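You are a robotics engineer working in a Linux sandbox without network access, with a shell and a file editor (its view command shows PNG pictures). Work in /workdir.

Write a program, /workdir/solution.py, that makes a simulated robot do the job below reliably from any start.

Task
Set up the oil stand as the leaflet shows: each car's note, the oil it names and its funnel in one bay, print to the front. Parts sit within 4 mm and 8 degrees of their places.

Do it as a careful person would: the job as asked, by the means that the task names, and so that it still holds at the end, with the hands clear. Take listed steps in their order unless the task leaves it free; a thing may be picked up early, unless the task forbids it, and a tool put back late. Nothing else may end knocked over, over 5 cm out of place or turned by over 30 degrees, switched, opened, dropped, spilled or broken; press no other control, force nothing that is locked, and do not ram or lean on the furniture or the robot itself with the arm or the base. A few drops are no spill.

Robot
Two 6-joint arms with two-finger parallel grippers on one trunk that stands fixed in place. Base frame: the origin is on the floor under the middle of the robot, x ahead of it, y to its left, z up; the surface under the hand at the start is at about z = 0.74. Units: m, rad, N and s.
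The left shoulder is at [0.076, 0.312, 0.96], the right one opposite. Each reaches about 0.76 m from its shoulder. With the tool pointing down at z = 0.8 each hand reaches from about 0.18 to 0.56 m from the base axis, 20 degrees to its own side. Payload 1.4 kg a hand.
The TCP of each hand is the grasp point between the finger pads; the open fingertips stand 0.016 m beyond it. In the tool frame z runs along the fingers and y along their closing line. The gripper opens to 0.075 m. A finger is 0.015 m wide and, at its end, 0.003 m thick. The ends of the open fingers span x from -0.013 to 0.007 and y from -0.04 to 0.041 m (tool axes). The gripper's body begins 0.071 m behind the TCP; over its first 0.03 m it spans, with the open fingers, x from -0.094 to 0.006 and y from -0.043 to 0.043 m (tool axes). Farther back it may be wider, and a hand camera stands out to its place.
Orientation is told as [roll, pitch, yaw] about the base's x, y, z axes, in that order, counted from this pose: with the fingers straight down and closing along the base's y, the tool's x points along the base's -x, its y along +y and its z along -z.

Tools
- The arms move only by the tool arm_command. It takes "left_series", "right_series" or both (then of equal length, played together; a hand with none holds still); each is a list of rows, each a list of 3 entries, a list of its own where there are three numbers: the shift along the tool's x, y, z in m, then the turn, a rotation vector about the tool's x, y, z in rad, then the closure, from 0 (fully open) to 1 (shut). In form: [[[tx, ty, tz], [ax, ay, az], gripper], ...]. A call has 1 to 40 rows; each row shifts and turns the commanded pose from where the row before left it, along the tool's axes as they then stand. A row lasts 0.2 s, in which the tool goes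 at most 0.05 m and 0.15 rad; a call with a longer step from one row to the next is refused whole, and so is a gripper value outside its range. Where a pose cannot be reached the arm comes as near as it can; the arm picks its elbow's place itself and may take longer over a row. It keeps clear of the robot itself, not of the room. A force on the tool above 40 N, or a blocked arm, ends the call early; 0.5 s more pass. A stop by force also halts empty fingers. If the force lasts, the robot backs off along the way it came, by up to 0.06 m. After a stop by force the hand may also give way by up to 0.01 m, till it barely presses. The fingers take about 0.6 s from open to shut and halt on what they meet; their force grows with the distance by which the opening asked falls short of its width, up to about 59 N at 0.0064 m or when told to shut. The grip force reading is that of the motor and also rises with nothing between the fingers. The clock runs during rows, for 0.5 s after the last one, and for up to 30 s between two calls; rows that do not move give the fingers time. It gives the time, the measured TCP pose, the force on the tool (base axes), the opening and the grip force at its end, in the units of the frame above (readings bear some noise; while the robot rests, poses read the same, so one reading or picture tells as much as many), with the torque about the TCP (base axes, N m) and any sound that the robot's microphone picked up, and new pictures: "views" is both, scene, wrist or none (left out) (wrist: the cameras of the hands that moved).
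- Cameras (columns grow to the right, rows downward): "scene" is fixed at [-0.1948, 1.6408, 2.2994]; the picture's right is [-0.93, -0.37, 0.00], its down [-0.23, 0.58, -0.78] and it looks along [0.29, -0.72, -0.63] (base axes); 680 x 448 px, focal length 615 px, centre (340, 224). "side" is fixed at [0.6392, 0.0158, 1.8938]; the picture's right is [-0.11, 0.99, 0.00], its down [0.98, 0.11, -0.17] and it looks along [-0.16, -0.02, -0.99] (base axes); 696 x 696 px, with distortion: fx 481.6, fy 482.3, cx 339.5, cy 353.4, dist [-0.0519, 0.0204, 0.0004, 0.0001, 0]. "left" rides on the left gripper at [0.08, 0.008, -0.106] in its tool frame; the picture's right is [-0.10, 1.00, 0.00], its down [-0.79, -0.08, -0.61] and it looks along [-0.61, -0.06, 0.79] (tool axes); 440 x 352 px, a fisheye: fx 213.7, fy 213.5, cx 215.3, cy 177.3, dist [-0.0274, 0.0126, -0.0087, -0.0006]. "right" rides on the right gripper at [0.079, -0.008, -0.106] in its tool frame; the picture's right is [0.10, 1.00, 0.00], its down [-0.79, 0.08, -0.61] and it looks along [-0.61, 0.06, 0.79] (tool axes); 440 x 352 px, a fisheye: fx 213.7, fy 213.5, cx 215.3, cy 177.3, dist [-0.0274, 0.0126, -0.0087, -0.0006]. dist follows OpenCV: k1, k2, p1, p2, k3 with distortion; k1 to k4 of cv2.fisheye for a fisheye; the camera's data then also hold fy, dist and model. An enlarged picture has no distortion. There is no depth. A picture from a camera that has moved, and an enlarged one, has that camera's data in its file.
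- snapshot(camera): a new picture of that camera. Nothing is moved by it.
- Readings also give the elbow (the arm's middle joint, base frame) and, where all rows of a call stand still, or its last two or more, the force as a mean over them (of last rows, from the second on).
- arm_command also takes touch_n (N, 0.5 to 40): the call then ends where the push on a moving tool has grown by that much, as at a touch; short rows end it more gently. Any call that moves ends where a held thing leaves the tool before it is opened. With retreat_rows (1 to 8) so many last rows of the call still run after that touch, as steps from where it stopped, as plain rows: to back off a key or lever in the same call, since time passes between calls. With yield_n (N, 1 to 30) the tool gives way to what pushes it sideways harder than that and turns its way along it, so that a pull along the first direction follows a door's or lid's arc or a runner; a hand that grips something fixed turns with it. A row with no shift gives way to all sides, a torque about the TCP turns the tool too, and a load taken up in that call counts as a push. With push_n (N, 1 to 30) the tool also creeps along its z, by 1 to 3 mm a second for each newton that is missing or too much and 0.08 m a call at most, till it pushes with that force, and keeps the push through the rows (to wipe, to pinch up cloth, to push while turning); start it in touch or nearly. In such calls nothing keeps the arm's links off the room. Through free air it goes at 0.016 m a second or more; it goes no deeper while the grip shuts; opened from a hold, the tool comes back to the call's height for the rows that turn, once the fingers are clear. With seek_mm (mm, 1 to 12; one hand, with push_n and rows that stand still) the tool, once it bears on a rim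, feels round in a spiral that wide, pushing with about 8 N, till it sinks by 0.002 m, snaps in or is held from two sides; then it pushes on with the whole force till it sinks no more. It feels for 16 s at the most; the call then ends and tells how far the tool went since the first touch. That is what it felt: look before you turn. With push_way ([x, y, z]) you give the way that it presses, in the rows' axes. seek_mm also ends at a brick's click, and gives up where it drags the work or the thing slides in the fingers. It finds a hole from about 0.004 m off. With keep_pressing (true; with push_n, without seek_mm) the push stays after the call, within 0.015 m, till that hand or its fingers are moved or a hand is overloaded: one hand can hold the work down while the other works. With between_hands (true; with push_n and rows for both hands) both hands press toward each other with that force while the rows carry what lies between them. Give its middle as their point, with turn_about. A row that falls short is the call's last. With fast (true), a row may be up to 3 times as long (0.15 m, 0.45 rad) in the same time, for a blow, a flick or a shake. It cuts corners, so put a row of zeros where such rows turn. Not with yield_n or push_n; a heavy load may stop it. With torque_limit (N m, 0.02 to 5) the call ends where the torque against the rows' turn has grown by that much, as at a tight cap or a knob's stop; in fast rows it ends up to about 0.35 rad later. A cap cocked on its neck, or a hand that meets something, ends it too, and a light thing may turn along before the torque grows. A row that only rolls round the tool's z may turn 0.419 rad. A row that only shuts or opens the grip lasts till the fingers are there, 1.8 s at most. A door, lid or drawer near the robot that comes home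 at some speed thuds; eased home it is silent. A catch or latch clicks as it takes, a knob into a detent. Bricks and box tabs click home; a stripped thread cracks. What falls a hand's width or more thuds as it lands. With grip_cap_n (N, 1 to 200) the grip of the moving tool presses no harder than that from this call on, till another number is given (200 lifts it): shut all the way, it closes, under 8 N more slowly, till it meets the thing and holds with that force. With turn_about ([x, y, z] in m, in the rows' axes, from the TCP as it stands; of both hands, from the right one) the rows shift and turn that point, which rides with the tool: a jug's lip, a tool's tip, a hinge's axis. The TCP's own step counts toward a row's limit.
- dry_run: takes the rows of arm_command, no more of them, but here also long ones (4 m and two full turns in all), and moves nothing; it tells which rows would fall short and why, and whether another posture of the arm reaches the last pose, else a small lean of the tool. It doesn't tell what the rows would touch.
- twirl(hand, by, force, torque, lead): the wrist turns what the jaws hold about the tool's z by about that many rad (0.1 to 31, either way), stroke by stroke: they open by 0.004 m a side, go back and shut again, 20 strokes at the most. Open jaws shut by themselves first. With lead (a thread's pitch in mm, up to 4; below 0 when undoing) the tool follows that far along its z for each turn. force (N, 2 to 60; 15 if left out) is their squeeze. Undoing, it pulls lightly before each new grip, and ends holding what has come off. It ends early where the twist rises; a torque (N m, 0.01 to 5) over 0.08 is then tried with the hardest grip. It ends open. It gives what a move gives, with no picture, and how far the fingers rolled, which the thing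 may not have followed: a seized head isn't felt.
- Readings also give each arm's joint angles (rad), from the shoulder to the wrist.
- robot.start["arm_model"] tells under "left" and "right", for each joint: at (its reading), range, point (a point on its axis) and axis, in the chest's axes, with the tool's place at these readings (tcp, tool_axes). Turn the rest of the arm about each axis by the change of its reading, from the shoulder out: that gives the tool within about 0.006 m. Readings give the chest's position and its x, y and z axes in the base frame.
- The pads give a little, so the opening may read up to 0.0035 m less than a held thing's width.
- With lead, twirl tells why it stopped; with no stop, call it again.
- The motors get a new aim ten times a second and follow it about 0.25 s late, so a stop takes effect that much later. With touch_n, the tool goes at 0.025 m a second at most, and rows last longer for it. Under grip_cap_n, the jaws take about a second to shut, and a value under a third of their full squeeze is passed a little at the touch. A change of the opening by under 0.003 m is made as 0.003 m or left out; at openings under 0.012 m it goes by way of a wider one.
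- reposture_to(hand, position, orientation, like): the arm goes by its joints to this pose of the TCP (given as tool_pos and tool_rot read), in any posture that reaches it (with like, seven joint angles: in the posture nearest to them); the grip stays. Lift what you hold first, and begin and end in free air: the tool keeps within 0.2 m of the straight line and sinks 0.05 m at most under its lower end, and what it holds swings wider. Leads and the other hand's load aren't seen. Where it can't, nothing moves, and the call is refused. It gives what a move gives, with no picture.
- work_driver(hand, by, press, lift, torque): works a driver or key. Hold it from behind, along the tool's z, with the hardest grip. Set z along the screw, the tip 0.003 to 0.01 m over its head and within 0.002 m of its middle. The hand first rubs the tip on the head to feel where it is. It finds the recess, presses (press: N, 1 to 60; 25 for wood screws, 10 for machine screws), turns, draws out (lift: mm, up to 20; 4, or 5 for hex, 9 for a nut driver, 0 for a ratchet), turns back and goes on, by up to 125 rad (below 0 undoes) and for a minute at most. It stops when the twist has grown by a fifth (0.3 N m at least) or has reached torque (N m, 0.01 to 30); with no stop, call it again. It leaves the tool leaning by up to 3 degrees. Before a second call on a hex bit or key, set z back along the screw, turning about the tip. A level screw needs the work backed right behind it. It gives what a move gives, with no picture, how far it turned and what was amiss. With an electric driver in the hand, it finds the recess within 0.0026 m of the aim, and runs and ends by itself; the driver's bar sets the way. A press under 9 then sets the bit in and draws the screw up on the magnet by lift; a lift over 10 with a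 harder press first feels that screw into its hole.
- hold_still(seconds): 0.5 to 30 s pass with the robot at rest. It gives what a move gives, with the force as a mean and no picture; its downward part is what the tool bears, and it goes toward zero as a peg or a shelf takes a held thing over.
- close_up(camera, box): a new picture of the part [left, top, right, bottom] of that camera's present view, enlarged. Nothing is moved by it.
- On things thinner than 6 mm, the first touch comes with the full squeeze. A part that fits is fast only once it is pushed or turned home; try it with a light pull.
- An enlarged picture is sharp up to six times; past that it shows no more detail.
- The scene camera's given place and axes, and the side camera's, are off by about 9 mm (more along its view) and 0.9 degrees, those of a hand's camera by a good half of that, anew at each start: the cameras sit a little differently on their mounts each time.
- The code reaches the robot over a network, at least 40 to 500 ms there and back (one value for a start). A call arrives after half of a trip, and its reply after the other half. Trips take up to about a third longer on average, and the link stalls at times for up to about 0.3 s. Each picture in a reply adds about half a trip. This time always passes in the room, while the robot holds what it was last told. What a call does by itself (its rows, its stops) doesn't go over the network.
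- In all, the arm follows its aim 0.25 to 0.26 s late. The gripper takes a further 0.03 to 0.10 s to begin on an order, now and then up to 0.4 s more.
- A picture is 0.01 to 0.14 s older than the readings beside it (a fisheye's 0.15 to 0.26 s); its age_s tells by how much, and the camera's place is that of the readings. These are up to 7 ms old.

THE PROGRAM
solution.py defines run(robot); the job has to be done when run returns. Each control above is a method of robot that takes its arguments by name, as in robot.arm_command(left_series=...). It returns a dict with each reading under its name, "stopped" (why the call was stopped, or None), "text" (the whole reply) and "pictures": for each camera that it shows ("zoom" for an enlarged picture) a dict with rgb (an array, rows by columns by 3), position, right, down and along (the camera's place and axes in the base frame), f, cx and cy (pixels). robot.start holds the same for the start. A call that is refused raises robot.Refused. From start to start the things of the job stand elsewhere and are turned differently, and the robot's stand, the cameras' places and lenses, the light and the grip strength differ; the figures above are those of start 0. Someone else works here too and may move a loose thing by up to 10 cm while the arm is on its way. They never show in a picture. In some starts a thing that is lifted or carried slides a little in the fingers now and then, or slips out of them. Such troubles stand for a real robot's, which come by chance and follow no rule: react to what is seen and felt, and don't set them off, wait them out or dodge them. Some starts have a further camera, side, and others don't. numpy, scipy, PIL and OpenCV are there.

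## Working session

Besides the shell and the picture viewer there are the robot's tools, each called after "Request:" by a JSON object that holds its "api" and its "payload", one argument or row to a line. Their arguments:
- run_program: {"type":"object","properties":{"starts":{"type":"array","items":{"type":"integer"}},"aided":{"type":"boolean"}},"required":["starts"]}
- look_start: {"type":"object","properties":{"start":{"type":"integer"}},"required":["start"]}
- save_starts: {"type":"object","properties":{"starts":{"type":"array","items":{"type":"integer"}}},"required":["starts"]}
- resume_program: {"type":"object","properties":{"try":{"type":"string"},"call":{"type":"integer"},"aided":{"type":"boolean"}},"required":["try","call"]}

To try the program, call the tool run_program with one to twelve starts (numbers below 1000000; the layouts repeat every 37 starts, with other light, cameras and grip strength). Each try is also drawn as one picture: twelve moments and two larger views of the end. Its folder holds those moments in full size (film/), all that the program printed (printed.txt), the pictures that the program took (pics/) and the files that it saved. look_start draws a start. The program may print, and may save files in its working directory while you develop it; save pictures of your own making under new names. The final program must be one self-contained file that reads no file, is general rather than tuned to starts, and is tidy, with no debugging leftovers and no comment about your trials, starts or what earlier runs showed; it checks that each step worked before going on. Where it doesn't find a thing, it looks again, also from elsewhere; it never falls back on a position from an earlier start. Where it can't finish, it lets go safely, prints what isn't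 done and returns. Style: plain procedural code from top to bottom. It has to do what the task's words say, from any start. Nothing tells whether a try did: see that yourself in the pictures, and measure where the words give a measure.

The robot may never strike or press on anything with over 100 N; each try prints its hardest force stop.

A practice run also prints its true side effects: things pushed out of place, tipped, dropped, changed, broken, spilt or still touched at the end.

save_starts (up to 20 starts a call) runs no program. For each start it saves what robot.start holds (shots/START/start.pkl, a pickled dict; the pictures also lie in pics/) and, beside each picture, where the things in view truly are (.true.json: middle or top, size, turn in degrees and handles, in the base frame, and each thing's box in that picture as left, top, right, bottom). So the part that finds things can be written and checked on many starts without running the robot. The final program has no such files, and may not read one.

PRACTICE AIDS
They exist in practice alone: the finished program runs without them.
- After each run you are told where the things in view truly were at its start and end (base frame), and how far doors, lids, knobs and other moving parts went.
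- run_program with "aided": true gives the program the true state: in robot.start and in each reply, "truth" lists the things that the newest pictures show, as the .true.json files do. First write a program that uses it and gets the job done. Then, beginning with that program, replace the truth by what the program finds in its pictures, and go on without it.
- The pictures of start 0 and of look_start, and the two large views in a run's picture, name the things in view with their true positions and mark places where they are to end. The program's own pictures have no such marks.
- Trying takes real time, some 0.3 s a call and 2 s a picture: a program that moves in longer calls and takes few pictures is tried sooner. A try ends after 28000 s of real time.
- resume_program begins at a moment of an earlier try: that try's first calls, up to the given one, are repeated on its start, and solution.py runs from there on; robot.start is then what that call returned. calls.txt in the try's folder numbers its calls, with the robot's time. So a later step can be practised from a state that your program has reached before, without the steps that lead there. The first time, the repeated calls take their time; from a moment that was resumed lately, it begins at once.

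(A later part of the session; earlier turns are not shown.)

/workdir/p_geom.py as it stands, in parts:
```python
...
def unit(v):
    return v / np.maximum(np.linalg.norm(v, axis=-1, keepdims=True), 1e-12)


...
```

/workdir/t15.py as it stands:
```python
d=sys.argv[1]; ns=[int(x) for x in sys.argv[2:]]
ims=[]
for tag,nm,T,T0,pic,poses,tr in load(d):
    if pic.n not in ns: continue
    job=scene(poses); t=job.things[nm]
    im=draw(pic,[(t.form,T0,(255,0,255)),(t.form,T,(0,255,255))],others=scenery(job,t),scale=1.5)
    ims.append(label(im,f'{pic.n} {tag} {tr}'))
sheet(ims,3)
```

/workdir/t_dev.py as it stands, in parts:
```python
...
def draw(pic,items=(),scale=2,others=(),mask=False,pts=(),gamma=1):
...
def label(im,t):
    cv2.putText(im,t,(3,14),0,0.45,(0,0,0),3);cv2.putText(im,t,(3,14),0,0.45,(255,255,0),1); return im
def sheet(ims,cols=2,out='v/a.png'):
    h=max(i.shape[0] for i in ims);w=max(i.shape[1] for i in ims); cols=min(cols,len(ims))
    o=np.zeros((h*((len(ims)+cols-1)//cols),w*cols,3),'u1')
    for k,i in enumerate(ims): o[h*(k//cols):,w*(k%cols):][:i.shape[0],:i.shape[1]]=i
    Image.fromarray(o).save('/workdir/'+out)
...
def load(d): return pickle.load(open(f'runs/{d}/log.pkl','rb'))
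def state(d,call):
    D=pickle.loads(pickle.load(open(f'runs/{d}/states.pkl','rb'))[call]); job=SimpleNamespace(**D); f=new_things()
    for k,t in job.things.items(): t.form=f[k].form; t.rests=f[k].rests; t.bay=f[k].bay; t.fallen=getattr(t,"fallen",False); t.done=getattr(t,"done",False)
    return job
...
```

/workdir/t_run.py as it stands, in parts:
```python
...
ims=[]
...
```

```bash
cd /workdir && cat p_shapes.py; ./rng 036_start9 165 200 | cut -c1-170
```

```text
# ---------------------------------------------------------------- shapes
# A shape has solids (boxes with rounded upright edges: middle, half sizes, radius), edges (point,
# tangent, way out, the two faces that meet there, the tone on the inner side) and marks (point,
# tone, weight: above zero where that tone should show, below zero where it should not).

MM = 0.001

# A tone is the least of some ramps over a colour's redness, blueness and brightness (logarithms,
# reckoned against the bench) and a constant. It is about 0 on the bench and 1 on the thing.
RAMPS = {
    "light": [(0, 0, 2.9, 0)],
    "dark": [(0, 0, -2.9, 0)],
    "brown": [(6, 0, 0, -0.15), (0, 0, -2.5, 0.25), (-3, 0, 0, 2.9)],
    "white": [(0, 4.5, 0, -0.1), (0, 0, 2.9, 1), (5, 0, 0, 2.3)],
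    "steel": [(0, 4.5, 0, -0.1), (5, 0, 0, 2.3)],
    "green": [(-3.3, -3.3, 0, 0), (-6, 0, 0, 0)],
    "blue": [(-1.7, 1.7, 0, -0.6)],
    "orange": [(0, -5, 0, 0), (8, 0, 3.2, -0.2), (9, 0, 0, 0), (0, 0, 0, 1.6)],
    "vivid": [(3.3, -3.3, 1.65, -0.65), (0, 0, 0, 1.6)],
    "red": [(2.5, 0, 0, -1.3), (0, 2, 0, 1.6)],
    "grey": [(0, 0, -2.2, 0.1), (-6, 0, 0, 1.6), (5, 0, 0, 1.7)],
    "slate": [(0, 5.5, 0, 0.1), (0, 0, -2, 0.1), (5, 0, 0, 1.7)],
    "black": [(0, 0, -1.2, -0.3), (-5, 0, 0, 2)],
}
TONES = list(RAMPS)


def solid(x, y, z0, z1, hx, hy, radius=0.0):
    return vec(x, y, (z0 + z1) / 2, hx, hy, (z1 - z0) / 2, radius) * MM


def ring(hx, hy, radius, nx, ny, arc):
    """Corners of a rounded rectangle, anticlockwise."""
    points = []
    for k, count in enumerate((nx, ny, nx, ny)):
        signs = vec(*((1, 1), (-1, 1), (-1, -1), (1, -1), (1, 1))[k:k + 2])
        angles = (k + np.linspace(0, 1, arc + 1)) * np.pi / 2
        first, second = signs * (hx - radius, hy - radius)
        bend = first + radius * np.c_[np.cos(angles), np.sin(angles)]
        points += [bend[:-1], bend[-1] + np.arange(count)[:, None] / max(count, 1) * (second - first)]
    return np.vstack(points)


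def loft(sections, tone, at=(0, 0), pitch=5.0, arc=6):
    """Edges of a closed body through sections (z, half x, half y, corner radius), in mm."""
    sections = vec(*sections)
    nx, ny = np.ceil(2 * (sections[:, 1:3] - sections[:, 3:]).max(0) / pitch).astype(int)
    levels = [a + (b - a) * t for a, b in zip(sections, sections[1:])
              for t in np.linspace(0, 1, int(np.ceil((b[0] - a[0]) / pitch)), endpoint=False)] + [sections[-1]]
    V = np.array([np.insert(ring(*s[1:], nx, ny, arc) + at, 2, s[0], axis=1) for s in levels]) * MM
    W = np.roll(V, -1, 1)
    N = unit(np.cross(W[1:] - V[:-1], V[1:] - W[:-1]))
    lid = np.broadcast_to(Z, N[:1].shape)
    rows = []
    for a, b, n, m in ((V[:-1], V[1:], N, np.roll(N, 1, 1)),
                       (V, W, np.concatenate([-lid, N]), np.concatenate([N, lid]))):
        for front, back in ((n, m), (m, n)):
            rows.append(np.concatenate([(a + b) / 2, unit(b - a), n + m, front, back], -1).reshape(-1, 15))
    rows = np.vstack(rows)
    rows = rows[(rows[:, 9:12] * rows[:, 12:15]).sum(1) < 0.9999]
    return np.insert(rows, 15, TONES.index(tone), axis=1)


def outline(x, y, z, hx, hy, radius, tone, pitch=5.0):
    """Edges of a rounded rectangle drawn on a face that looks up, in mm."""
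    nx, ny = np.ceil(2 * vec(hx - radius, hy - radius) / pitch).astype(int)
    V = np.insert(ring(hx, hy, radius, nx, ny, int(np.ceil(radius / 2.5))) + (x, y), 2, z, axis=1) * MM
    W = np.roll(V, -1, 0)
    D = unit(W - V)
    return np.c_[(V + W) / 2, D, np.cross(D, Z), np.tile(vec(0, 0, 1, 0, 0, 0, TONES.index(tone)), (len(V), 1))]


def moved(edges, T):
    out = edges.copy()
    out[:, :15] = (edges[:, :15].reshape(-1, 5, 3) @ T[:3, :3].T).reshape(-1, 15)
    out[:, :3] += T[:3, 3]
    return out


def disc(z, radius):
    return z, radius, radius, radius


def hoop(z, hx, hy, radius, pitch=16.0):
    """Points round a rounded rectangle at a height."""
    nx, ny = np.ceil(2 * vec(hx - radius, hy - radius) / pitch).astype(int)
    return np.insert(ring(hx, hy, radius, nx, ny, int(np.ceil(1.6 * radius / pitch))), 2, z, axis=1)


def marks(tone, weight, *points):
    points = np.vstack(points) * MM
    return np.c_[points, np.tile(vec(TONES.index(tone), weight / len(points)), (len(points), 1))]


def shape(solids, edges, tints):
    skin = [hoop(z, *s[[3, 4, 6]], 0.01) + (*s[:2], 0)
            for s in solids for z in s[2] + np.linspace(-1, 1, 2 + int(s[5] / 0.008)) * s[5]]
    return {"solids": np.array(solids), "edges": np.vstack(edges), "marks": np.vstack(tints), "skin": np.vstack(skin)}


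# The stand's frame is the frame of the whole job. It lies on the bench under the middle of the
# stand's plate, x points to the back. Every part's own frame is parallel to it once the part is set.
BAY = {"orange": 78.0, "blue": 0.0, "green": -78.0}
PLATE, SLOT_X, POCKET_X, RAIL_X, POST_Y, POST_TOP = 10.4, -60.5, -10.5, 49.5, 123.0, 108.4


def stand_shape():
    solids = [solid(0, 0, 0, PLATE, 82.3, 132, 6), solid(SLOT_X, 0, 0, 20.9, 9, 117),
              solid(POCKET_X, 0, 0, 27.7, 28.8, 117), solid(RAIL_X, 0, 0, 16, 31.3, 117)]
    edges = [loft([(0, 82.3, 132, 6), (PLATE, 82.3, 132, 6)], "dark", pitch=7),
             outline(SLOT_X, 0, 20.9, 8.85, 116.7, 2, "light", 9),
             outline(POCKET_X, 0, 27.7, 28.8, 116.7, 2, "light", 7),
             outline(RAIL_X, 0, 16, 31, 116.7, 2, "light", 9), outline(RAIL_X, 0, 16, 26.15, 104.3, 0, "dark", 7)]
    for y in BAY.values():
        edges += [outline(SLOT_X, y, 20.9, 1.75, 35, 0, "dark", 7), outline(POCKET_X, y, 27.7, 22.5, 30.5, 0, "dark"),
                  outline(-76.5, y, PLATE, 5.6, 31, 0, "light", 4)]
    for side in (-1, 1):
        y = side * POST_Y
        solids += [solid(RAIL_X, y, 0, POST_TOP, 7, 7, 7), solid(RAIL_X, y, 0, 125.4, 4, 4, 4)]
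        edges += [outline(RAIL_X, y, POST_TOP, 7, 7, 7, "white"), outline(-75.5, side * 124, 11.4, 6, 6, 6, "light")]
    inside = np.vstack([hoop(10, 79, 129, 6), hoop(10, 74, 124, 6), hoop(10, 60, 110, 6, 30)])
    tints = [marks("brown", 1, inside[(inside[:, 0] > -68) | (np.abs(np.abs(inside[:, 1]) - 39) < 7)]),
             marks("brown", -1, hoop(3, 87, 137, 9), hoop(0, 94, 144, 14, 24), hoop(0, 108, 158, 20, 30))]
    return {**shape(solids, edges, tints), "hides_itself": True}


def tray_shape():
    tints = [marks("steel", 1, hoop(9, 13, 92, 0, 14)), marks("steel", -1, hoop(9, 33, 112, 0, 20), hoop(9, 9, 124, 0, 250))]
    edges = [outline(0, 0, 18, 24.3, 102.3, 6, "steel"), outline(0, 0, 18, 21.6, 99.6, 4, "dark")]
    return shape([solid(0, 0, 0, 18, 24.5, 102.5, 6)], edges, tints)


def rail_shape():
    holes = [(y, 10.45) for y in BAY.values()] + [(y, 4.6) for y in (-POST_Y, POST_Y)]
    edges = [outline(0, 0, 12, 20, 133, 5.6, "white")] + [outline(0, y, 12, r, r, r, "dark") for y, r in holes]
    tints = [marks("white", 1, hoop(12, 15, 128, 0, 16)), marks("white", -0.7, hoop(6, 30, 143, 0, 24)),
             marks("white", -0.3, *[hoop(12, 4, 4, 0) + (0, y, 0) for y in BAY.values()])]
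    return shape([solid(0, 0, 0, 12, 20, 133, 5.6)], edges, tints)


FUNNEL = [disc(0, 4.25), disc(86, 9.65), disc(139, 25.15), disc(142, 27.6)]
TAB = dots(np.linspace(-11.2, 11.2, 9), (-31.5, -34, -36.5), [141]) * MM


def funnel_shape(tone):
    """Its frame lies in the tip, z points to the mouth, the tab to -y."""
    def hoops(heights, grow, pitch):
        return [hoop(*disc(z, np.interp(z, *vec(*FUNNEL).T[:2]) + grow), pitch) for z in heights]
    solids = [solid(0, 0, low, *disc(high, r)) for low, high, r in
              ((0, 40, 6.5), (40, 88, 10), (88, 106, 15), (106, 124, 21), (124, 142, 28))]
    tints = [marks(tone, 1, *hoops((6, 25, 45, 65, 85), -4, 30), *hoops((105, 122, 137), -5, 16)),
             marks(tone, -1, *hoops((5, 35, 65, 90, 115, 138), 9, 30), [(0, 0, -10)] * 3, hoop(*disc(156, 20), 30))]
    tab = loft([(140.2, 7, 7, 2), (142, 7, 7, 2)], tone, (0, -31.1), 1.5, 2)
    cone, lip = (loft(sections, tone, pitch=4, arc=8) for sections in (FUNNEL[:3], [disc(139, 26.7), FUNNEL[3]]))
    edges = [cone[cone[:, 2] < 0.138], lip[lip[:, 2] > 0.141], tab[tab[:, 1] < -0.029]]
    return shape(solids + [solid(0, -32, 139, 142, 7, 6)], edges, tints)


def bottle_shape(tone, cap):
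    """Its label looks to -x."""
    body = loft([(0, 17.5, 25.5, 10), (3.5, 21, 29, 12.5), (100, 21, 29, 12.5), (105, 20.1, 28, 11.5), disc(119.5, 10.5)], tone)
    body = body[((body[:, 9:12] * body[:, 12:15]).sum(1) > 0.3) & (body[:, 2] < 0.117) | (body[:, 2] < 1e-4)]
    solids = [solid(0, 0, 0, 106, 21, 29, 12), solid(0, 0, 106, 114, 17, 22, 12), solid(0, 0, 114, 146, 15, 15, 15)]
    tints = [marks(tone, 0.5, *[hoop(z, 16, 24, 10, 20) for z in (9, 22, 100)]),
             marks(cap, 0.5, hoop(*disc(133, 10)), hoop(*disc(142, 10))),
             marks(cap, -0.5, *[hoop(z, 29, 37, 18, 30) for z in (2, 50, 100)]), marks(cap, -0.5, hoop(*disc(146, 24)))]
    shoulder = outline(0, 0, 105, 20.1, 28, 11.5, "light", 4)
    shoulder[:, 9:12] = shoulder[:, 6:9]
    label = [outline(62.7, 0, 21, 32.2, half, 0, "brown", 7) for half in (19.5, 23.4)] + [outline(84, 0, 21, 9.2, 9.2, 9.2, "light")]
    label = moved(np.vstack(label), turn(Y, -np.pi / 2))
    edges = [body, shoulder, label, loft([disc(128.5, 14.9), disc(145.3, 14.9)], cap, pitch=4)]
    return {**shape(solids, edges, tints), "print": dots([-21], np.linspace(-13, 13, 5), np.linspace(36, 86, 8)) * MM}


def note_shape(tone):
    """Its print looks to -x. That face shows the note's colour only at its head and foot."""
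    top = np.linspace(-30, 30, 9)
    body = loft([(0, 1, 34, 0), (48, 1, 34, 0)], tone, pitch=2, arc=0)
    field = moved(outline(27.3, 0, 1, 13.8, 30, 0, tone, 3), turn(Y, -np.pi / 2))
    field[:, 6:9] *= -1
    edges = [body[np.abs(body[:, 2] - 0.024) > 0.012], field[np.abs(field[:, 4]) > 0.5]]
    tints = [marks(tone, 0.6, dots([0], top, [46])), marks(tone, 0.4, dots([0], top[::2], (2.5, 6.5))),
             marks(tone, -1, dots((-7, 7), top[::2], (-8, 56)), dots([0], (-43, 43), (2, 24, 46)))]
    return {**shape([solid(0, 0, 0, 48, 1, 34)], edges, tints), "print": dots([-1], top * 0.8, (21, 25, 29, 33)) * MM}


def rack_shape():
    tints = [marks("slate", 1, hoop(12, 49, 37, 0, 12)), marks("slate", -1, hoop(3, 64, 52, 0, 16))]
    return shape([solid(0, 0, 0, 14, 54, 42, 4)], [loft([(0, 54, 42, 4), (14, 54, 42, 4)], "dark")], tints)


def neighbours():
    """Room to be kept out of: the bench, the two leaflets, the viscosity rig and the shelf."""
    def leaflet(x, y):
        return [(shift(vec(x, y, 0) * MM) @ turn(Y, 0.5), np.array([solid(25, 0, 0, 305, 25, 218)])),
                (np.eye(4), np.array([solid(x + 100, y, 0, 8, 100, 218)]))]
    rig = [solid(-185, -600, 0, 86, 85, 240), solid(-42, -412, 0, 57, 62, 61), solid(-130, -800, 0, 180, 160, 290)]
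    shelf = shift(vec(-45, 435, 0) * MM) @ turn(Z, -0.285), np.array([solid(200, 400, -700, 1000, 215, 400)])
    return [(np.eye(4), np.array([solid(0, 0, -50, 0, 900, 1200)])), (np.eye(4), np.array(rig)), shelf,
            *leaflet(198, -10), *leaflet(132, -657)]


# ---------------------------------------------------------------- the hand

# Sections of a finger in the tool's frame: z, back edge, thickness, gap of the back edge off the pad.
FINGER = vec((13.7, -5.3, 2.54, 0), (6.7, -11, 3.92, 0.05), (-1.3, -18.05, 5.34, 0.22), (-11.3, -27.15, 7.02, 0.76),
             (-23.3, -37.9, 11.74, 1.5), (-35.3, -49.1, 16.91, 2.28), (-45.3, -66, 21, 2), (-50, -94, 26, 2),
             (-66, -94, 26, 2)) * MM
FINGER_FRONT, FINGER_TIP, OPENING = 0.0074, 0.016, 0.075


def finger_sections(heights):
    return np.array([np.interp(-heights, -FINGER[:, 0], column) for column in FINGER.T[1:]])


def finger_shape(width):
    """The outlines of the fingers as the hand's camera sees them."""
    z = np.linspace(0.013, -0.035, 25)
    back, thick, gap = finger_sections(z)
    edges, tints = [], []
    for side in (-1, 1):
        for x, y, way in ((FINGER_FRONT + 0 * z, thick, side * Y), (back, gap, -side * Y)):
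            V = np.c_[x, side * (width / 2 + y), z]
            edges.append(np.c_[(V[1:] + V[:-1]) / 2, unit(V[1:] - V[:-1]),
                               np.tile([*way, *X, 0, 0, 0, TONES.index("black")], (len(z) - 1, 1))])
            tints += [marks("black", 0.2, (V[3::2] - 0.0015 * way) / MM), marks("black", -0.2, (V[::2] + 0.003 * way) / MM)]
        tints += [marks("black", weight, [(1, side * (width / 2 + 0.001) / MM, z)]) for weight, z in ((0.1, 12), (-0.1, 22))]
    return {"edges": np.vstack(edges), "marks": np.vstack(tints)}


def hand_hulls(width):
    """Sets of points whose convex hulls cover the hand."""
    z = np.r_[FINGER_TIP, FINGER[:, 0]]
    back, thick, _ = finger_sections(z)
    hulls = [np.array([(x, side * (width / 2 + y), z[j]) for j in (i, i + 1)
                       for x in (FINGER_FRONT, back[j]) for y in (0, thick[j])])
             for side in (-1, 1) for i in range(len(z) - 1)]
    return hulls + [dots((-0.094, -0.04, 0.01), np.linspace(-0.05, 0.05, 5), (-0.06, -0.1, -0.14))]


def hand_balls(width):
    """Balls (middle, radius) that fill the hand. They are a little larger the farther back they lie."""
    z = vec(14.7, 10, 5, 0, -6, -13, -21, -31, -43, -56) * MM
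    balls = [(x, side * (width + thick) / 2, height, thick / 2 + 0.05 * (FINGER_TIP - height))
             for height, back, thick, _ in zip(z, *finger_sections(z)) for side in (-1, 1)
             for x in np.linspace(back + thick / 2, FINGER_FRONT - thick / 2, 5)]
    body = np.vstack([dots(np.linspace(-80, -8, 4), (-14, 14), [-82], [22]), dots(np.linspace(-88, 0, 8), (-36, 36), (-76, -93), [9])])
    rest = vec((-44, 0, -105, 36), (-44, 0, -135, 36), (0, 0, -112, 22), (28, 0, -120, 22), (55, 0, -122, 22), (82, 0, -112, 25))
    return np.vstack([balls, body * MM, rest * MM])
167 524 find blue note m 0.67/0.69/138 at [-120 -153.3 10.3] r [-66.6 -77.8 -71.9] true [-115.5 -150 7.] yaw 1 tilt 89
170 544 find blue note m 0.68/0.68/241 at [-116.7 -151.3 8.2] r [-66.6 -78.7 -73.1] true [-115.5 -150 7.] yaw 1 tilt 89
PLAN call 170 blue note set w68 cost 3.7 right yaw -180 lean 85 y 0 to [-60.5 0 10.4 0 0 0.]
173 560 pre-grasp blue note m 0.97/0.97/94 at [-115.3 -150.8 7.4] r [-66.2 -78.9 -73.6] true [-115.5 -150 7.] yaw 1 tilt 89
MOVED 176 blue oil note [-115.5 -150 7.] 1.0 at 175 -> [-105.5 -162 1.] 29.0 90
MOVED 176 small green funnel [-85.5 -233 20.] 147.0 at 175 -> [-75.5 -234 20.] 139.0 81
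176 569 gripped blue note miss [-18.4 -14.1 -3.9] [-2.8 4.4 -0.6] w 0.4 F [-2.6 -0.7 4.5] g 1
SETBACK call 176 the fingers missed the blue note
181 575 find blue note m 0.48/0.58/73 at [-113.8 -156.6 5.5] r [-47.6 -86.3 -58.3] true [-132.5 -164 1.] yaw 27 tilt 90
183 582 find blue note m 0.97/0.97/157 at [-132 -163.8 0.9] r [-49 -79.5 -48.3] true [-132.5 -164 1.] yaw 27 tilt 90
PLAN call 183 blue note set w68 cost 3.9 right yaw 0 lean -80 y 0 to [-60.5 0 10.4 0 0 0.]
186 592 pre-grasp blue note m 0.98/0.98/85 at [-132 -164.2 0.6] r [-48.8 -79.1 -48.7] true [-132.5 -164 1.] yaw 27 tilt 90
190 599 gripped blue note miss [0.6 0.5 0.3] [-0 0.1 0.1] w 67.1 F [0 0.1 3.2] g 13
PLAN call 191 blue note set w2 cost 3.5 left yaw -90 lean 5 y -1 to [-60.5 0 10.4 0 -6.5 0.]
193 630 in hand blue note m 0.89/0.89/88 at [-211.4 -52.7 174.1] r [5.4 -66.9 -37.8] d [-0.2 -0 0.8 -0.7 -0.3 -0.4] stand 0.72 true [-212.5 -53 173.] yaw 62 tilt 113
197 645 pre-grasp blue note m 0.91/0.91/82 at [-211.3 -53.1 174.4] r [3.8 -67.1 -38.5] true [-212.5 -53 173.] yaw 62 tilt 113
200 650 gripped blue note miss [0.2 -0 -0.2] [0.2 0 -0.1] w 1.0 F [-0.8 2 0.5] g 50
```

```bash
cd /workdir && ./res 036_start9 183 && sed -n '180,186p' runs/036_start9/calls.txt | cut -c1-150
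```

```text
180 574.6 s arm_command
181 575.4 s arm_command
182 581.6 s arm_command
183 582.5 s arm_command
184 588.5 s arm_command
185 591.0 s arm_command
186 591.8 s arm_command
```

Request:
{"api": "resume_program", "payload": {
  "try": "036_start9",
  "call": 183,
  "aided": true
}}

```text
start 9: the program ran to its end; ended at 1960 s after 527 calls; force stops 0; side effects: none; picture: runs/039_start9/film.png
truly, at the start (base frame, m): drip tray middle [0.398, 0.05, 0.749], turned -90.0 degrees; funnel rail middle [0.312, 0.107, 0.746], turned 78.0 degrees; orange oil note middle [0.51, 0.265, 0.768], turned -90.0 degrees; small grey oil bottle middle [0.613, 0.274, 0.813], turned -51.0 degrees; small orange funnel middle [0.545, -0.182, 0.76], turned 33.0 degrees; blue oil note middle [0.468, 0.265, 0.768], turned -90.0 degrees; small blue oil bottle middle [0.411, 0.222, 0.813], turned -109.0 degrees; small blue funnel middle [0.63, -0.182, 0.76], turned 33.0 degrees; green oil note middle [0.552, 0.265, 0.768], turned -90.0 degrees; small green oil bottle middle [0.657, 0.077, 0.813], turned -169.0 degrees; small green funnel middle [0.45, -0.182, 0.76], turned 147.0 degrees; measuring glass middle [0.32, -0.396, 0.782], turned -90.0 degrees; measuring glass middle [0.385, -0.396, 0.782], turned -90.0 degrees; measuring glass middle [0.32, -0.328, 0.782], turned -90.0 degrees; dial thermometer middle [0.387, -0.609, 0.791], turned -90.0 degrees; yellow timer middle [0.383, -0.515, 0.766], turned -90.0 degrees
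truly, at the end (base frame, m): drip tray middle [0.585, 0.051, 0.759], turned -90.0 degrees; funnel rail middle [0.585, 0.05, 0.854], turned 90.0 degrees; orange oil note middle [0.473, 0.128, 0.774], turned -90.0 degrees; small grey oil bottle middle [0.526, 0.127, 0.823], turned -88.0 degrees; small orange funnel middle [0.585, 0.123, 0.845], turned -90.0 degrees; blue oil note middle [0.473, 0.051, 0.774], turned -90.0 degrees; small blue oil bottle middle [0.524, 0.05, 0.823], turned -90.0 degrees; small blue funnel middle [0.585, 0.044, 0.845], turned -93.0 degrees; green oil note middle [0.473, -0.027, 0.774], turned -90.0 degrees; small green oil bottle middle [0.526, -0.027, 0.823], turned -91.0 degrees; small green funnel middle [0.586, -0.033, 0.845], turned -89.0 degrees; measuring glass middle [0.32, -0.396, 0.782], turned -90.0 degrees; dial thermometer middle [0.387, -0.609, 0.791], turned -90.0 degrees; measuring glass middle [0.32, -0.328, 0.782], turned -90.0 degrees; yellow timer middle [0.383, -0.515, 0.766], turned -90.0 degrees; measuring glass middle [0.385, -0.396, 0.782], turned -90.0 degrees
truly, parts that move: spray bottle trigger turns from 0 (shut) to 20 (open) degrees: -0 at the start, -0 to -0 on the way, -0 at the end
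e [-62.5  78.   34. ] yaw -90 tilt 6
683  1871 find      blue note     m 0.45/0.94/75 at [-61.7   0.9  34.8] r [-0.2 -4.9  0.4] true [-62.5   1.   34. ] yaw -90 tilt 6
683  1871 find      green note    m 0.94/0.94/81 at [-61.7 -77.5  34.3] r [-0.  -4.7 -0.1] true [-62.5 -77.   34. ] yaw -90 tilt 6
PLAN call 683 orange funnel twist w56 cost 0.2 left yaw -45 lean 35 y -4 to [49.5 78.  33.   0.   0.   0. ]
687  1888 pre-grasp orange funnel m 0.57/0.83/105 at [ 50.2  73.5 105.3] r [ 1.2 -1.1  7.5] true [ 50.5  73.  105. ] yaw -83 tilt 1
691  1895 gripped   orange funnel miss [ 0.9 -0.3 -0.3] [-0.   0.   0.2] w 52.9 F [0.5 0.7 0. ] g 7
693  1897 in hand   orange funnel m 0.66/0.82/81 at [ 50.5  73.2 107.7] r [ 0.6 -0.8  0.1] d [-0.2 -0.2 -0.2 -0.5 -0.2  0.9] stand 0.71 true [ 50.5  72.  108. ] yaw -90 tilt 1
695  1900 bottom    orange funnel miss [-0.  -1.3  0.6] [ 0.1 -0.1 -0.2] w 52.9 F [1.1 0.8 0.8] g 7
699  1904 find      orange funnel m 0.54/0.80/101 at [ 49.2  74.2 105.1] r [0.4 0.4 2. ] true [ 49.5  73.  105. ] yaw -90 tilt 1
701  1912 find      orange funnel m 0.42/0.71/163 at [ 49.   74.1 105.5] r [0.9 0.5 0.8] true [ 49.5  73.  105. ] yaw -90 tilt 1
706  1932 find      orange funnel m 0.60/0.73/136 at [ 48.9  72.1 106.5] r [ 0.6  0.1 -0. ] true [ 49.5  73.  105. ] yaw -90 tilt 1
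709  1948 find      orange funnel m 0.45/0.71/193 at [ 49.2  72.4 106.1] r [0.9 0.3 0.9] true [ 49.5  73.  105. ] yaw -90 tilt 1
709  1948 find      blue funnel   m 0.67/0.86/132 at [ 49.2  -6.8 105.4] r [-2.7  0.5 -1.7] true [ 49.5  -6.  105. ] yaw -93 tilt 2
709  1948 find      green funnel  m 0.80/0.83/182 at [ 49.8 -83.3 105.6] r [-0.1 -1.4  0.8] true [ 50.5 -83.  105. ] yaw -89 tilt 1
709  1948 find      grey bottle   m 0.46/0.46/282 at [-9.5 77.1 83.5] r [-0.  -0.5  1.5] true [-9.5 77.  83. ] yaw -88 tilt 0
709  1948 find      blue bottle   m 0.45/0.45/289 at [-10.6  -0.4  84.2] r [-0.3 -1.6  0.3] true [-11.5  -0.   83. ] yaw -90 tilt 0
709  1948 find      green bottle  m 0.47/0.51/370 at [ -9.7 -77.2  83.6] r [-0.3 -0.6  2.7] true [ -9.5 -77.   83. ] yaw -91 tilt 0
709  1948 find      orange note   m 0.73/0.81/80 at [-62.   77.8  34.4] r [ 0.  -5.2  0. ] true [-62.5  78.   34. ] yaw -90 tilt 6
709  1948 find      blue note     m 0.44/0.82/84 at [-61.8   0.5  34.5] r [-0.1 -5.   0.2] true [-62.5   1.   34. ] yaw -90 tilt 6
709  1948 find      green note    m 0.80/0.80/83 at [-61.9 -77.7  34.7] r [-0.  -4.9  0.1] true [-62.5 -77.   34. ] yaw -90 tilt 6
CPU 189 CLOCK 1960
```

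```bash
cd /workdir; ./pr 039_start9 'PLAN|SETB|MOVED|STOP|DONE|Error|READ' | cut -c1-150; ./rng 039_start9 183 235 | cut -c1-170
```

```text
PLAN call 183 blue bottle stop w30 cost 4.0 left yaw -20 lean 24 y -1 to [-235 -150 0 0 0 -30.]
PLAN call 207 drip tray set w2 cost 1.5 left yaw -90 lean 25 y 29 to [49.5 0 11.7 0 -3 0.]
PLAN call 229 funnel rail set w40 cost 1.9 left yaw -90 lean 45 y 19 to [49.4 0 109.4 0 -8 0.]
PLAN call 269 green bottle stop w30 cost 4.1 left yaw 70 lean 48 y 6 to [-190 -15 0 0 0 -60.]
PLAN call 290 orange funnel set w56 cost 2.3 right yaw 110 lean 90 y 11 to [49.5 78 33 0 0 -60.]
PLAN call 322 orange funnel twist w56 cost 0.9 left yaw 45 lean 55 y 6 to [49.5 78 33 0 0 0.]
PLAN call 340 blue funnel set w56 cost 2.8 right yaw 120 lean 90 y 10 to [49.5 0 33 0 0 -60.]
PLAN call 364 blue funnel twist w56 cost 0.7 right yaw 70 lean 60 y 9 to [49.5 0 33 0 0 0.]
PLAN call 380 green funnel set w56 cost 3.4 right yaw 60 lean 90 y 10 to [49.5 -78 33 0 0 0.]
PLAN call 409 green funnel twist w56 cost 0.4 right yaw 45 lean 40 y 4 to [49.5 -78 33 0 0 0.]
PLAN call 426 grey bottle set w30 cost 0.5 left yaw -40 lean 32 y -3 to [-10.5 78 10.4 0 0 0.]
PLAN call 451 blue bottle set w30 cost 0.4 left yaw -30 lean 32 y -2 to [-10.5 0 10.4 0 0 0.]
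PLAN call 477 green bottle set w30 cost 0.5 right yaw 50 lean 32 y 3 to [-10.5 -78 10.4 0 0 0.]
PLAN call 499 blue note set w68 cost 3.9 left yaw 0 lean -65 y 0 to [-60.5 0 10.4 0 0 0.]
READ 3 [2.5 -2 0.9 0.2 0.3 -0.3] 0.0 true [-224.5 -92 206.] yaw 159 tilt 117
PLAN call 519 blue note set w2 cost 6.1 right yaw 90 lean 35 y -9 to [-60.5 0 10.4 0 -6.5 0.]
PLAN call 550 blue note set w68 cost 4.9 left yaw -180 lean -60 y -0 to [-60.5 0 10.4 0 0 0.]
PLAN call 558 blue note set w2 cost 4.3 right yaw 90 lean 30 y -9 to [-60.5 0 10.4 0 -6.5 0.]
 STOP call 559 stopped in row 34 (left hand): the held thing left the tool; the commanded pose is now the measured one
SETBACK call 559 the left arm ended early: stopped in row 34 (left hand): the held thing left the tool; the commanded pose is now the measured one
PLAN call 573 blue note set w68 cost 3.7 left yaw -0 lean 80 y 0 to [-60.5 0 10.4 0 0 0.]
PLAN call 582 blue note set w2 cost inf left yaw -90 lean -30 y -1 to [-60.5 0 10.4 0 -6.5 0.]
SETBACK call 582 the blue note cannot be passed to the other hand
PLAN call 607 blue note set w68 cost 3.8 right yaw -180 lean -65 y -0 to [-60.5 0 10.4 0 0 0.]
PLAN call 616 blue note set w2 cost 4.6 left yaw -90 lean -0 y -11 to [-60.5 0 10.4 0 -6.5 0.]
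PLAN call 647 green note set w2 cost 1.1 left yaw -90 lean 20 y 9 to [-60.5 -78 10.4 0 -6.5 0.]
PLAN call 683 orange funnel twist w56 cost 0.2 left yaw -45 lean 35 y -4 to [49.5 78 33 0 0 0.]
PLAN call 183 blue bottle stop w30 cost 4.0 left yaw -20 lean 24 y -1 to [-235 -150 0 0 0 -30.]
187 603 pre-grasp blue bottle m 0.67/0.67/214 at [-122.5 171.7 73.1] r [0 -0 -19.9] true [-124.5 172 73.] yaw -109 tilt 0
191 609 gripped blue bottle miss [-0.4 -0.4 -1.6] [0.1 0.2 -0.] w 29.3 F [-0.1 0.9 1.3] g 50
194 618 in hand blue bottle m 0.63/0.68/187 at [-237 -151.1 96.3] r [0.3 0.1 -30.3] d [-1.1 -0 0.3 0 0 0.3] stand 0.77 true [-237.5 -150 96.] yaw -119 tilt 0
198 625 hover blue bottle miss [0.7 -0.8 1.] [-0.4 -0.1 -0.1] w 29.3 F [0.3 -0.1 -2.8] g 50
199 626 in hand blue bottle m 0.65/0.68/187 at [-235.2 -150.3 80.1] r [0.1 0.2 -30.2] d [-0.2 -0.1 0 -0 0.2 0.1] stand 0.78 true [-235.5 -150 79.] yaw -119 tilt 0
201 630 hover blue bottle miss [-0.1 -0 0.8] [0.1 -0.2 -0.] w 29.3 F [0.5 -0.1 -2.6] g 50
202 632 bottom blue bottle miss [0.7 0.1 1.1] [-0.2 0.1 0.] w 29.3 F [-0.4 -0.3 0.4] g 50
203 632 in hand blue bottle m 0.65/0.68/187 at [-235 -150.5 73.7] r [-0.3 0.1 -30.1] d [-0 -0 0.1 0 0 0.1] stand 0.77 true [-235.5 -150 73.] yaw -119 tilt 0
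207 638 find blue bottle m 0.65/0.70/213 at [-235.2 -150.9 73.] r [-0 0 -30.] true [-235.5 -150 73.] yaw -119 tilt 0
PLAN call 207 drip tray set w2 cost 1.5 left yaw -90 lean 25 y 29 to [49.5 0 11.7 0 -3 0.]
210 649 pre-grasp drip tray m 0.71/0.71/155 at [-137.1 0.2 9.] r [0 -0 0.] true [-137.5 -0 9.] yaw -90 tilt 0
213 654 gripped drip tray miss [0.8 -0.1 -0.1] [0 -0.1 -0.2] w 2.2 F [0.7 -0.1 1.3] g 51
216 663 in hand drip tray m 0.69/0.69/42 at [48 1.2 49.4] r [1.3 -2.7 0.2] d [0.2 -0.4 0.5 0.4 1.3 -0.4] stand 0.70 true [47.5 -1 50.] yaw -90 tilt 3
218 668 hover drip tray miss [0.5 -0.4 1.2] [0.1 -0.1 0.] w 2.2 F [2.1 0.3 -2.5] g 50
219 669 in hand drip tray m 0.59/0.59/48 at [52.3 -3.6 42.3] r [-2.5 -9.1 0.5] d [-0.8 0.1 -0.1 -0.4 -0.1 -0.2] stand 0.65 true [51.5 -5 42.] yaw -90 tilt 10
223 677 hover drip tray miss [0.4 -1.2 1.4] [-0.2 -0 -0.3] w 2.2 F [-0.1 0.9 -1.2] g 50
224 684 bottom drip tray miss [1.1 1.8 0.9] [0.4 -0.1 0.4] w 2.2 F [-1.2 0.5 -1.6] g 50
225 685 in hand drip tray m 0.70/0.73/29 at [50.2 1.3 20.9] r [0 -3 0.1] d [-0.3 -0.1 0.2 0.2 -0.5 0.2] stand 0.70 true [50.5 -0 21.] yaw -90 tilt 3
229 690 find drip tray m 0.85/0.85/58 at [50.1 -0.1 19.8] r [-1.8 -3 -0.1] true [49.5 1 19.] yaw -90 tilt 0
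PLAN call 229 funnel rail set w40 cost 1.9 left yaw -90 lean 45 y 19 to [49.4 0 109.4 0 -8 0.]
232 700 pre-grasp funnel rail m 0.87/0.87/95 at [-223.8 56.3 6.4] r [0 0 -11.9] true [-223.5 57 6.] yaw 78 tilt 0
235 705 gripped funnel rail miss [-0.1 0.6 -0.3] [0.1 0 -0.] w 39.1 F [-1.2 -0.5 1.9] g 50
```

```bash
cd /workdir && ./rng 039_start9 499 647 | cut -c1-175; ./mk t15.py 039_start9 509 511 513 515 517 519
```

```text
499 1381 find green bottle m 0.58/0.60/181 at [-9.4 -77.5 83.9] r [0.1 -0.1 -0.2] true [-9.5 -77 83.] yaw -91 tilt 0
PLAN call 499 blue note set w68 cost 3.9 left yaw 0 lean -65 y 0 to [-60.5 0 10.4 0 0 0.]
503 1395 pre-grasp blue note m 0.99/0.99/60 at [-131.9 -164.7 0.3] r [-49 -79.7 -48.6] true [-132.5 -164 1.] yaw 27 tilt 90
507 1402 gripped blue note miss [2.3 -3.2 1.4] [-0.4 -0.6 0.1] w 67.1 F [0 0.2 2.] g 13
510 1413 in hand blue note m 0.82/0.92/86 at [-222.9 -92.5 205.1] r [-58.8 -29.7 56.4] d [-2.8 -0.2 1.1 -0.2 0.8 0.2] stand 0.00 true [-224.5 -93 206.] yaw 159 tilt 117
PLAN call 519 blue note set w2 cost 6.1 right yaw 90 lean 35 y -9 to [-60.5 0 10.4 0 -6.5 0.]
521 1461 in hand blue note m 0.91/0.94/86 at [-175.3 -95.1 172.8] r [-49.2 -37.6 38.1] d [0.2 2.1 2.9 0.9 -0.3 0.1] stand 0.84 true [-177.5 -94 173.] yaw 117 tilt 120
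525 1473 pre-grasp blue note m 0.86/0.86/77 at [-174.4 -95.8 172.9] r [-49.3 -37.9 37.9] true [-176.5 -94 173.] yaw 117 tilt 120
528 1478 gripped blue note miss [0.3 -0.6 0.2] [0.1 -0.2 -0.1] w 1.2 F [-0.7 0.1 0.1] g 50
534 1494 in hand blue note m 0.09/0.48/48 at [-62.9 -0.2 67.7] r [0.3 -6.1 0.2] d [-0.2 -0.1 0.1 -0.2 -0.1 -0.2] stand 0.69 true [-63.5 -1 68.] yaw 90 tilt 174
536 1500 watched blue note m 0.44/0.61/157 at [-62.9 -1.7 69.3] r [0.7 -6.1 0.2] d [0.4 -0.3 -2.1 -0.2 -0.5 -0.2] stand 0.69 true [-63.5 -1 68.] yaw 90 tilt 174
538 1505 hover blue note miss [0.1 0.4 0.5] [0 -0.2 -0.1] w 1.3 F [-0.4 -0.5 0.] g 31
539 1506 in hand blue note m 0.06/0.61/48 at [-61.9 -1.3 58.1] r [8.8 -6.3 0.2] d [0.1 -0.1 0.1 -0.4 0.2 0.3] stand 0.73 true [-62.5 -1 58.] yaw 91 tilt 168
540 1507 watched blue note m 0.54/0.71/156 at [-61.9 -1 58.1] r [9.5 -6 0.2] d [0.2 -0.2 0.3 -0.6 -0.5 0.5] stand 0.73 true [-62.5 -1 58.] yaw 91 tilt 168
541 1509 hover blue note miss [0.5 0.2 1.1] [0.1 -0 0.] w 1.3 F [1 0.3 -0.5] g 31
542 1510 down 1 blue note miss [0.7 -1.1 2.8] [0 -0.1 0.] w 1.3 F [1.3 0.5 0.6] g 30
543 1515 bottom blue note miss [0.3 0.5 0.2] [0.3 0 -0.2] w 1.3 F [-1.9 -0.8 0.5] g 31
544 1516 in hand blue note m 0.00/0.00/0 at [-62.5 0.5 34.9] r [0.4 -6.4 -0.1] d [-0 0 -0 0 -0 -0.] stand 0.71 true [-62.5 -0 34.] yaw 90 tilt 173
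545 1517 watched blue note m 0.24/0.50/68 at [-62.7 0.3 35.7] r [0.9 -6.4 -0.] d [0.1 -0 -0.8 -0.1 -0.5 -0.1] stand 0.71 true [-62.5 -0 34.] yaw 90 tilt 173
550 1523 find blue note m 0.54/0.54/112 at [-62.5 0.1 35.4] r [0 -5.6 -0.1] true [-62.5 -0 34.] yaw 90 tilt 174
PLAN call 550 blue note set w68 cost 4.9 left yaw -180 lean -60 y -0 to [-60.5 0 10.4 0 0 0.]
554 1538 pre-grasp blue note m 0.81/0.81/66 at [-63.7 0.7 34.1] r [-179.4 -3.2 -8.2] true [-62.5 -0 34.] yaw 90 tilt 174
557 1543 gripped blue note miss [3.8 1 -0.2] [0.1 -0.2 -0.] w 67.4 F [-1 0.7 0.8] g 14
PLAN call 558 blue note set w2 cost 4.3 right yaw 90 lean 30 y -9 to [-60.5 0 10.4 0 -6.5 0.]
 STOP call 559 stopped in row 34 (left hand): the held thing left the tool; the commanded pose is now the measured one
SETBACK call 559 the left arm ended early: stopped in row 34 (left hand): the held thing left the tool; the commanded pose is now the measured one
564 1565 find blue note m 0.07/0.19/132 at [-159.5 -10.9 159.4] r [100.7 16.3 -83.4] true [-110.5 -35 7.] yaw 135 tilt 96
567 1576 find blue note m 0.88/0.88/262 at [-110.6 -35 6.9] r [106.7 38.6 -91.3] true [-110.5 -35 7.] yaw 135 tilt 96
570 1592 find blue note m 0.88/0.88/386 at [-110.7 -35 6.9] r [107.8 39.3 -90.5] true [-110.5 -35 7.] yaw 135 tilt 96
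573 1610 find blue note m 0.87/0.87/386 at [-110.7 -35 6.9] r [107.7 39.2 -90.5] true [-110.5 -35 7.] yaw 135 tilt 96
PLAN call 573 blue note set w68 cost 3.7 left yaw -0 lean 80 y 0 to [-60.5 0 10.4 0 0 0.]
577 1634 pre-grasp blue note m 0.95/0.95/129 at [-110.8 -35.5 6.3] r [106.7 39.2 -92.1] true [-110.5 -35 7.] yaw 135 tilt 96
581 1640 gripped blue note miss [1 0.1 -0.5] [-0.1 -0 0.1] w 67.4 F [-0.7 1 1.6] g 9
PLAN call 582 blue note set w2 cost inf left yaw -90 lean -30 y -1 to [-60.5 0 10.4 0 -6.5 0.]
SETBACK call 582 the blue note cannot be passed to the other hand
586 1648 in hand blue note m 0.96/0.96/120 at [-110.6 -33.7 29.6] r [106.4 39.1 -93.2] d [2.4 -0.2 1 0.3 -0.3 0.2] stand 0.78 true [-110.5 -34 31.] yaw 135 tilt 96
588 1652 hover blue note miss [0.1 -0.2 0.8] [0.1 -0.1 -0.1] w 67.4 F [-0.8 1.1 0.8] g 9
589 1652 in hand blue note m 0.96/0.96/119 at [-110.8 -35.9 14.7] r [106.8 39.2 -92.3] d [0 0 -0 0.1 -0.1 0.1] stand 0.80 true [-110.5 -36 16.] yaw 136 tilt 96
592 1658 hover blue note miss [-0.2 0.2 0.] [-0.2 0 -0.] w 67.4 F [-1.3 0.7 -0.3] g 9
593 1659 bottom blue note miss [0.9 -1.4 5.7] [-0.1 -0.5 0.1] w 67.4 F [0.3 -0.1 2.4] g 10
594 1660 in hand blue note m 0.94/0.94/118 at [-108.7 -35.5 12.5] r [111.3 41.2 -87.2] d [-1.3 -0 -0.3 -0.2 4.9 0.1] stand 0.80 true [-108.5 -36 13.] yaw 136 tilt 101
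596 1663 in hand blue note m 0.95/0.95/120 at [-109.2 -35 32.] r [111.2 41.2 -87.2] d [0 -0 0.1 -0.1 -0.2 -0.1] stand 0.79 true [-108.5 -35 33.] yaw 136 tilt 101
598 1667 hover blue note miss [0.5 0.3 0.9] [-0.2 -0.1 -0.3] w 67.4 F [-0.3 0.4 -0.1] g 9
599 1668 in hand blue note m 0.94/0.94/120 at [-110.8 -36.6 16.2] r [107.4 38.7 -92.] d [-0.1 -0 -0.1 0.1 0.3 0.2] stand 0.79 true [-110.5 -37 17.] yaw 135 tilt 96
601 1672 hover blue note miss [0.4 -0.2 0.6] [0 -0 -0.1] w 67.4 F [-0.5 0.2 0.7] g 9
602 1673 bottom blue note miss [-1.5 0.6 -0.4] [0.4 0.3 -0.1] w 67.4 F [-0.6 0 3.] g 9
603 1674 in hand blue note m 0.94/0.94/116 at [-111.7 -34.4 6.4] r [107 39.7 -92.6] d [0 0.1 -0 0.2 -0 0.2] stand 0.80 true [-111.5 -34 7.] yaw 136 tilt 96
607 1679 find blue note m 0.94/0.94/129 at [-111.3 -34.8 6.2] r [106.3 39.4 -91.7] true [-110.5 -35 7.] yaw 136 tilt 96
PLAN call 607 blue note set w68 cost 3.8 right yaw -180 lean -65 y -0 to [-60.5 0 10.4 0 0 0.]
611 1696 pre-grasp blue note m 0.81/0.81/132 at [-109.5 -33.5 6.9] r [104 38.1 -93.6] true [-110.5 -35 7.] yaw 136 tilt 96
615 1703 gripped blue note miss [2.4 1.6 -1.] [0.7 -0.3 0.4] w 67.2 F [0.1 0.6 0.6] g 13
PLAN call 616 blue note set w2 cost 4.6 left yaw -90 lean -0 y -11 to [-60.5 0 10.4 0 -6.5 0.]
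618 1719 in hand blue note m 0.66/0.74/125 at [-82.8 -40.7 247.4] r [-55.8 -24.5 100.5] d [0 -0.1 -0.5 0 -1.6 -0.2] stand 0.79 true [-84.5 -40 246.] yaw 33 tilt 53
621 1730 pre-grasp blue note m 0.77/0.77/82 at [-83.2 -42 246.3] r [-55.6 -24.3 100.6] true [-84.5 -41 246.] yaw 33 tilt 53
624 1735 gripped blue note miss [1 0.9 -1.4] [0.4 0.1 0.] w 1.2 F [-0.3 0.4 0.2] g 30
630 1752 in hand blue note m 0.99/0.99/41 at [-62 -4.2 67.6] r [-1.4 -6.7 0.1] d [-0.5 -0.2 -0.3 0.1 -0.8 -0.] stand 0.76 true [-61.5 -5 67.] yaw -90 tilt 7
632 1758 watched blue note m 0.87/0.87/142 at [-62 -5 68.] r [-0.5 -6.6 0.1] d [-1.7 -0.2 -0.5 0.1 0.1 0.1] stand 0.76 true [-61.5 -5 67.] yaw -90 tilt 7
635 1765 hover blue note miss [-0.3 0.8 -0.1] [0 -0.1 0.1] w 1.2 F [0.5 0.4 0.2] g 30
636 1766 in hand blue note m 0.94/0.94/41 at [-63.9 1.6 57.5] r [-8.6 -7 -0.3] d [0.2 -0 -0 -0.3 0.4 -0.1] stand 0.72 true [-63.5 1 57.] yaw -91 tilt 11
637 1767 watched blue note m 0.85/0.85/144 at [-64 0.6 57.7] r [-7.8 -6.9 -0.3] d [-1.1 -0 0.1 -0.3 1.2 0.] stand 0.72 true [-63.5 1 56.] yaw -91 tilt 11
638 1769 hover blue note miss [-0.1 -0.6 -0.1] [0 0 -0.] w 1.2 F [-0.5 -0.8 -0.1] g 31
639 1770 down 1 blue note miss [-0.2 0.4 2.] [0.2 0 -0.] w 1.2 F [0.2 0.1 0.1] g 30
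640 1774 bottom blue note miss [-0.4 -1.2 0.9] [-0.2 -0.1 -0.1] w 1.2 F [-1.4 1.8 2.1] g 31
641 1775 in hand blue note m 0.26/0.99/12 at [-62.7 -0.1 35.5] r [-0.2 -6.7 -0.] d [0 -0 -0 0 -0.1 0.1] stand 0.72 true [-62.5 1 35.] yaw -90 tilt 7
642 1777 watched blue note m 0.31/0.48/69 at [-62.7 0.6 36.3] r [1.1 -6.6 -0.] d [0.1 0 -0.6 0.1 1.2 0.2] stand 0.72 true [-62.5 1 35.] yaw -90 tilt 7
647 1783 find blue note m 0.66/0.66/124 at [-63.3 0.1 35.9] r [0.1 -5.7 -0.2] true [-62.5 1 34.] yaw -90 tilt 6
PLAN call 647 green note set w2 cost 1.1 left yaw -90 lean 20 y 9 to [-60.5 -78 10.4 0 -6.5 0.]Traceback (most recent call last):
  File "/workdir/t_run_12523.py", line 2138, in <module>
    sheet(ims,3)
    ~~~~~^^^^^^^
  File "/workdir/t_run_12523.py", line 2046, in sheet
    h=max(i.shape[0] for i in ims);w=max(i.shape[1] for i in ims); cols=min(cols,len(ims))
ValueError: max() iterable argument is empty
```

```bash
cd /workdir && ls runs/039_start9/pics | grep png | sed -n '1,3p;'; ls runs/039_start9/pics | grep png | wc -l; sed -n '322,338p' runs/039_start9/calls.txt; cat > t31.py <<'EOF'
M=pickle.load(open('runs/039_start9/moves.pkl','rb'))
for m in M:
    if 507<=m[0]<=521: print(m[0],m[1],len(m[2]),np.degrees(m[4]).round(),m[5])
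job=state('039_start9',519); t=job.things['blue note']; ims=[]
for a in job.arms.values():
    ims.append(label(draw(a.pic,[(t.form,t.T,(0,255,255))],mask=True),f'{a.hand} {a.pic.n}'))
    print(a.hand,a.pic.T[:3,3],-unit(a.pic.T[:3,3]-t.T[:3,3])@t.T[:3,0])
print(t.T)
sheet(ims)
EOF
./mk t31.py
```

```text
219_right.png
224_left.png
231_left.png
132
322 950.1 s arm_command
323 960.7 s arm_command
324 961.7 s arm_command
325 966.7 s arm_command
326 967.5 s arm_command
327 969.4 s arm_command
328 970.6 s arm_command
329 972.4 s arm_command
330 981.0 s arm_command
331 981.8 s arm_command
332 982.6 s arm_command
333 984.4 s arm_command
334 985.6 s arm_command
335 986.6 s arm_command
336 987.7 s arm_command
337 989.7 s arm_command
338 990.5 s arm_command
507 left 1 [-50.  58.  70.  26.  -5. -14.] None
508 left 5 [-50.  57.  68.  30.  -5. -14.] blue note
509 left 39 [-28.  30. 133. -54. -67.  96.] blue note
510 left 1 [-28.  30. 133. -54. -67.  96.] blue note
511 right 17 [ 36. -26. 130.  32.  -6. -14.] None
512 right 1 [ 36. -26. 130.  32.  -6. -14.] None
513 right 17 [-54. -11. 100.  80.  -0.  -0.] None
514 right 37 [ 79. -22. 150.  41. -38.  60.] None
515 right 1 [ 79. -22. 150.  41. -38.  60.] None
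516 right 37 [-54. -10. 100.  80.  -0.  -0.] None
517 right 14 [ -6.   3. 129.  64.  43. -54.] None
518 right 1 [ -6.   3. 129.  64.  43. -54.] None
519 right 14 [-54. -12. 100.  80.  -0.  -1.] None
520 left 23 [-27.  37.  96.  24. -61.  45.] blue note
521 left 1 [-27.  37.  96.  24. -61.  45.] blue note
left [-0.28  0.04  0.25] -0.46357374879276964
right [-0.31 -0.26  0.33] 0.8561910018211851
[[ 0.5  -0.43 -0.75 -0.2 ]
 [ 0.87  0.17  0.47 -0.1 ]
 [-0.07 -0.89  0.46  0.2 ]
 [ 0.    0.    0.    1.  ]]
```

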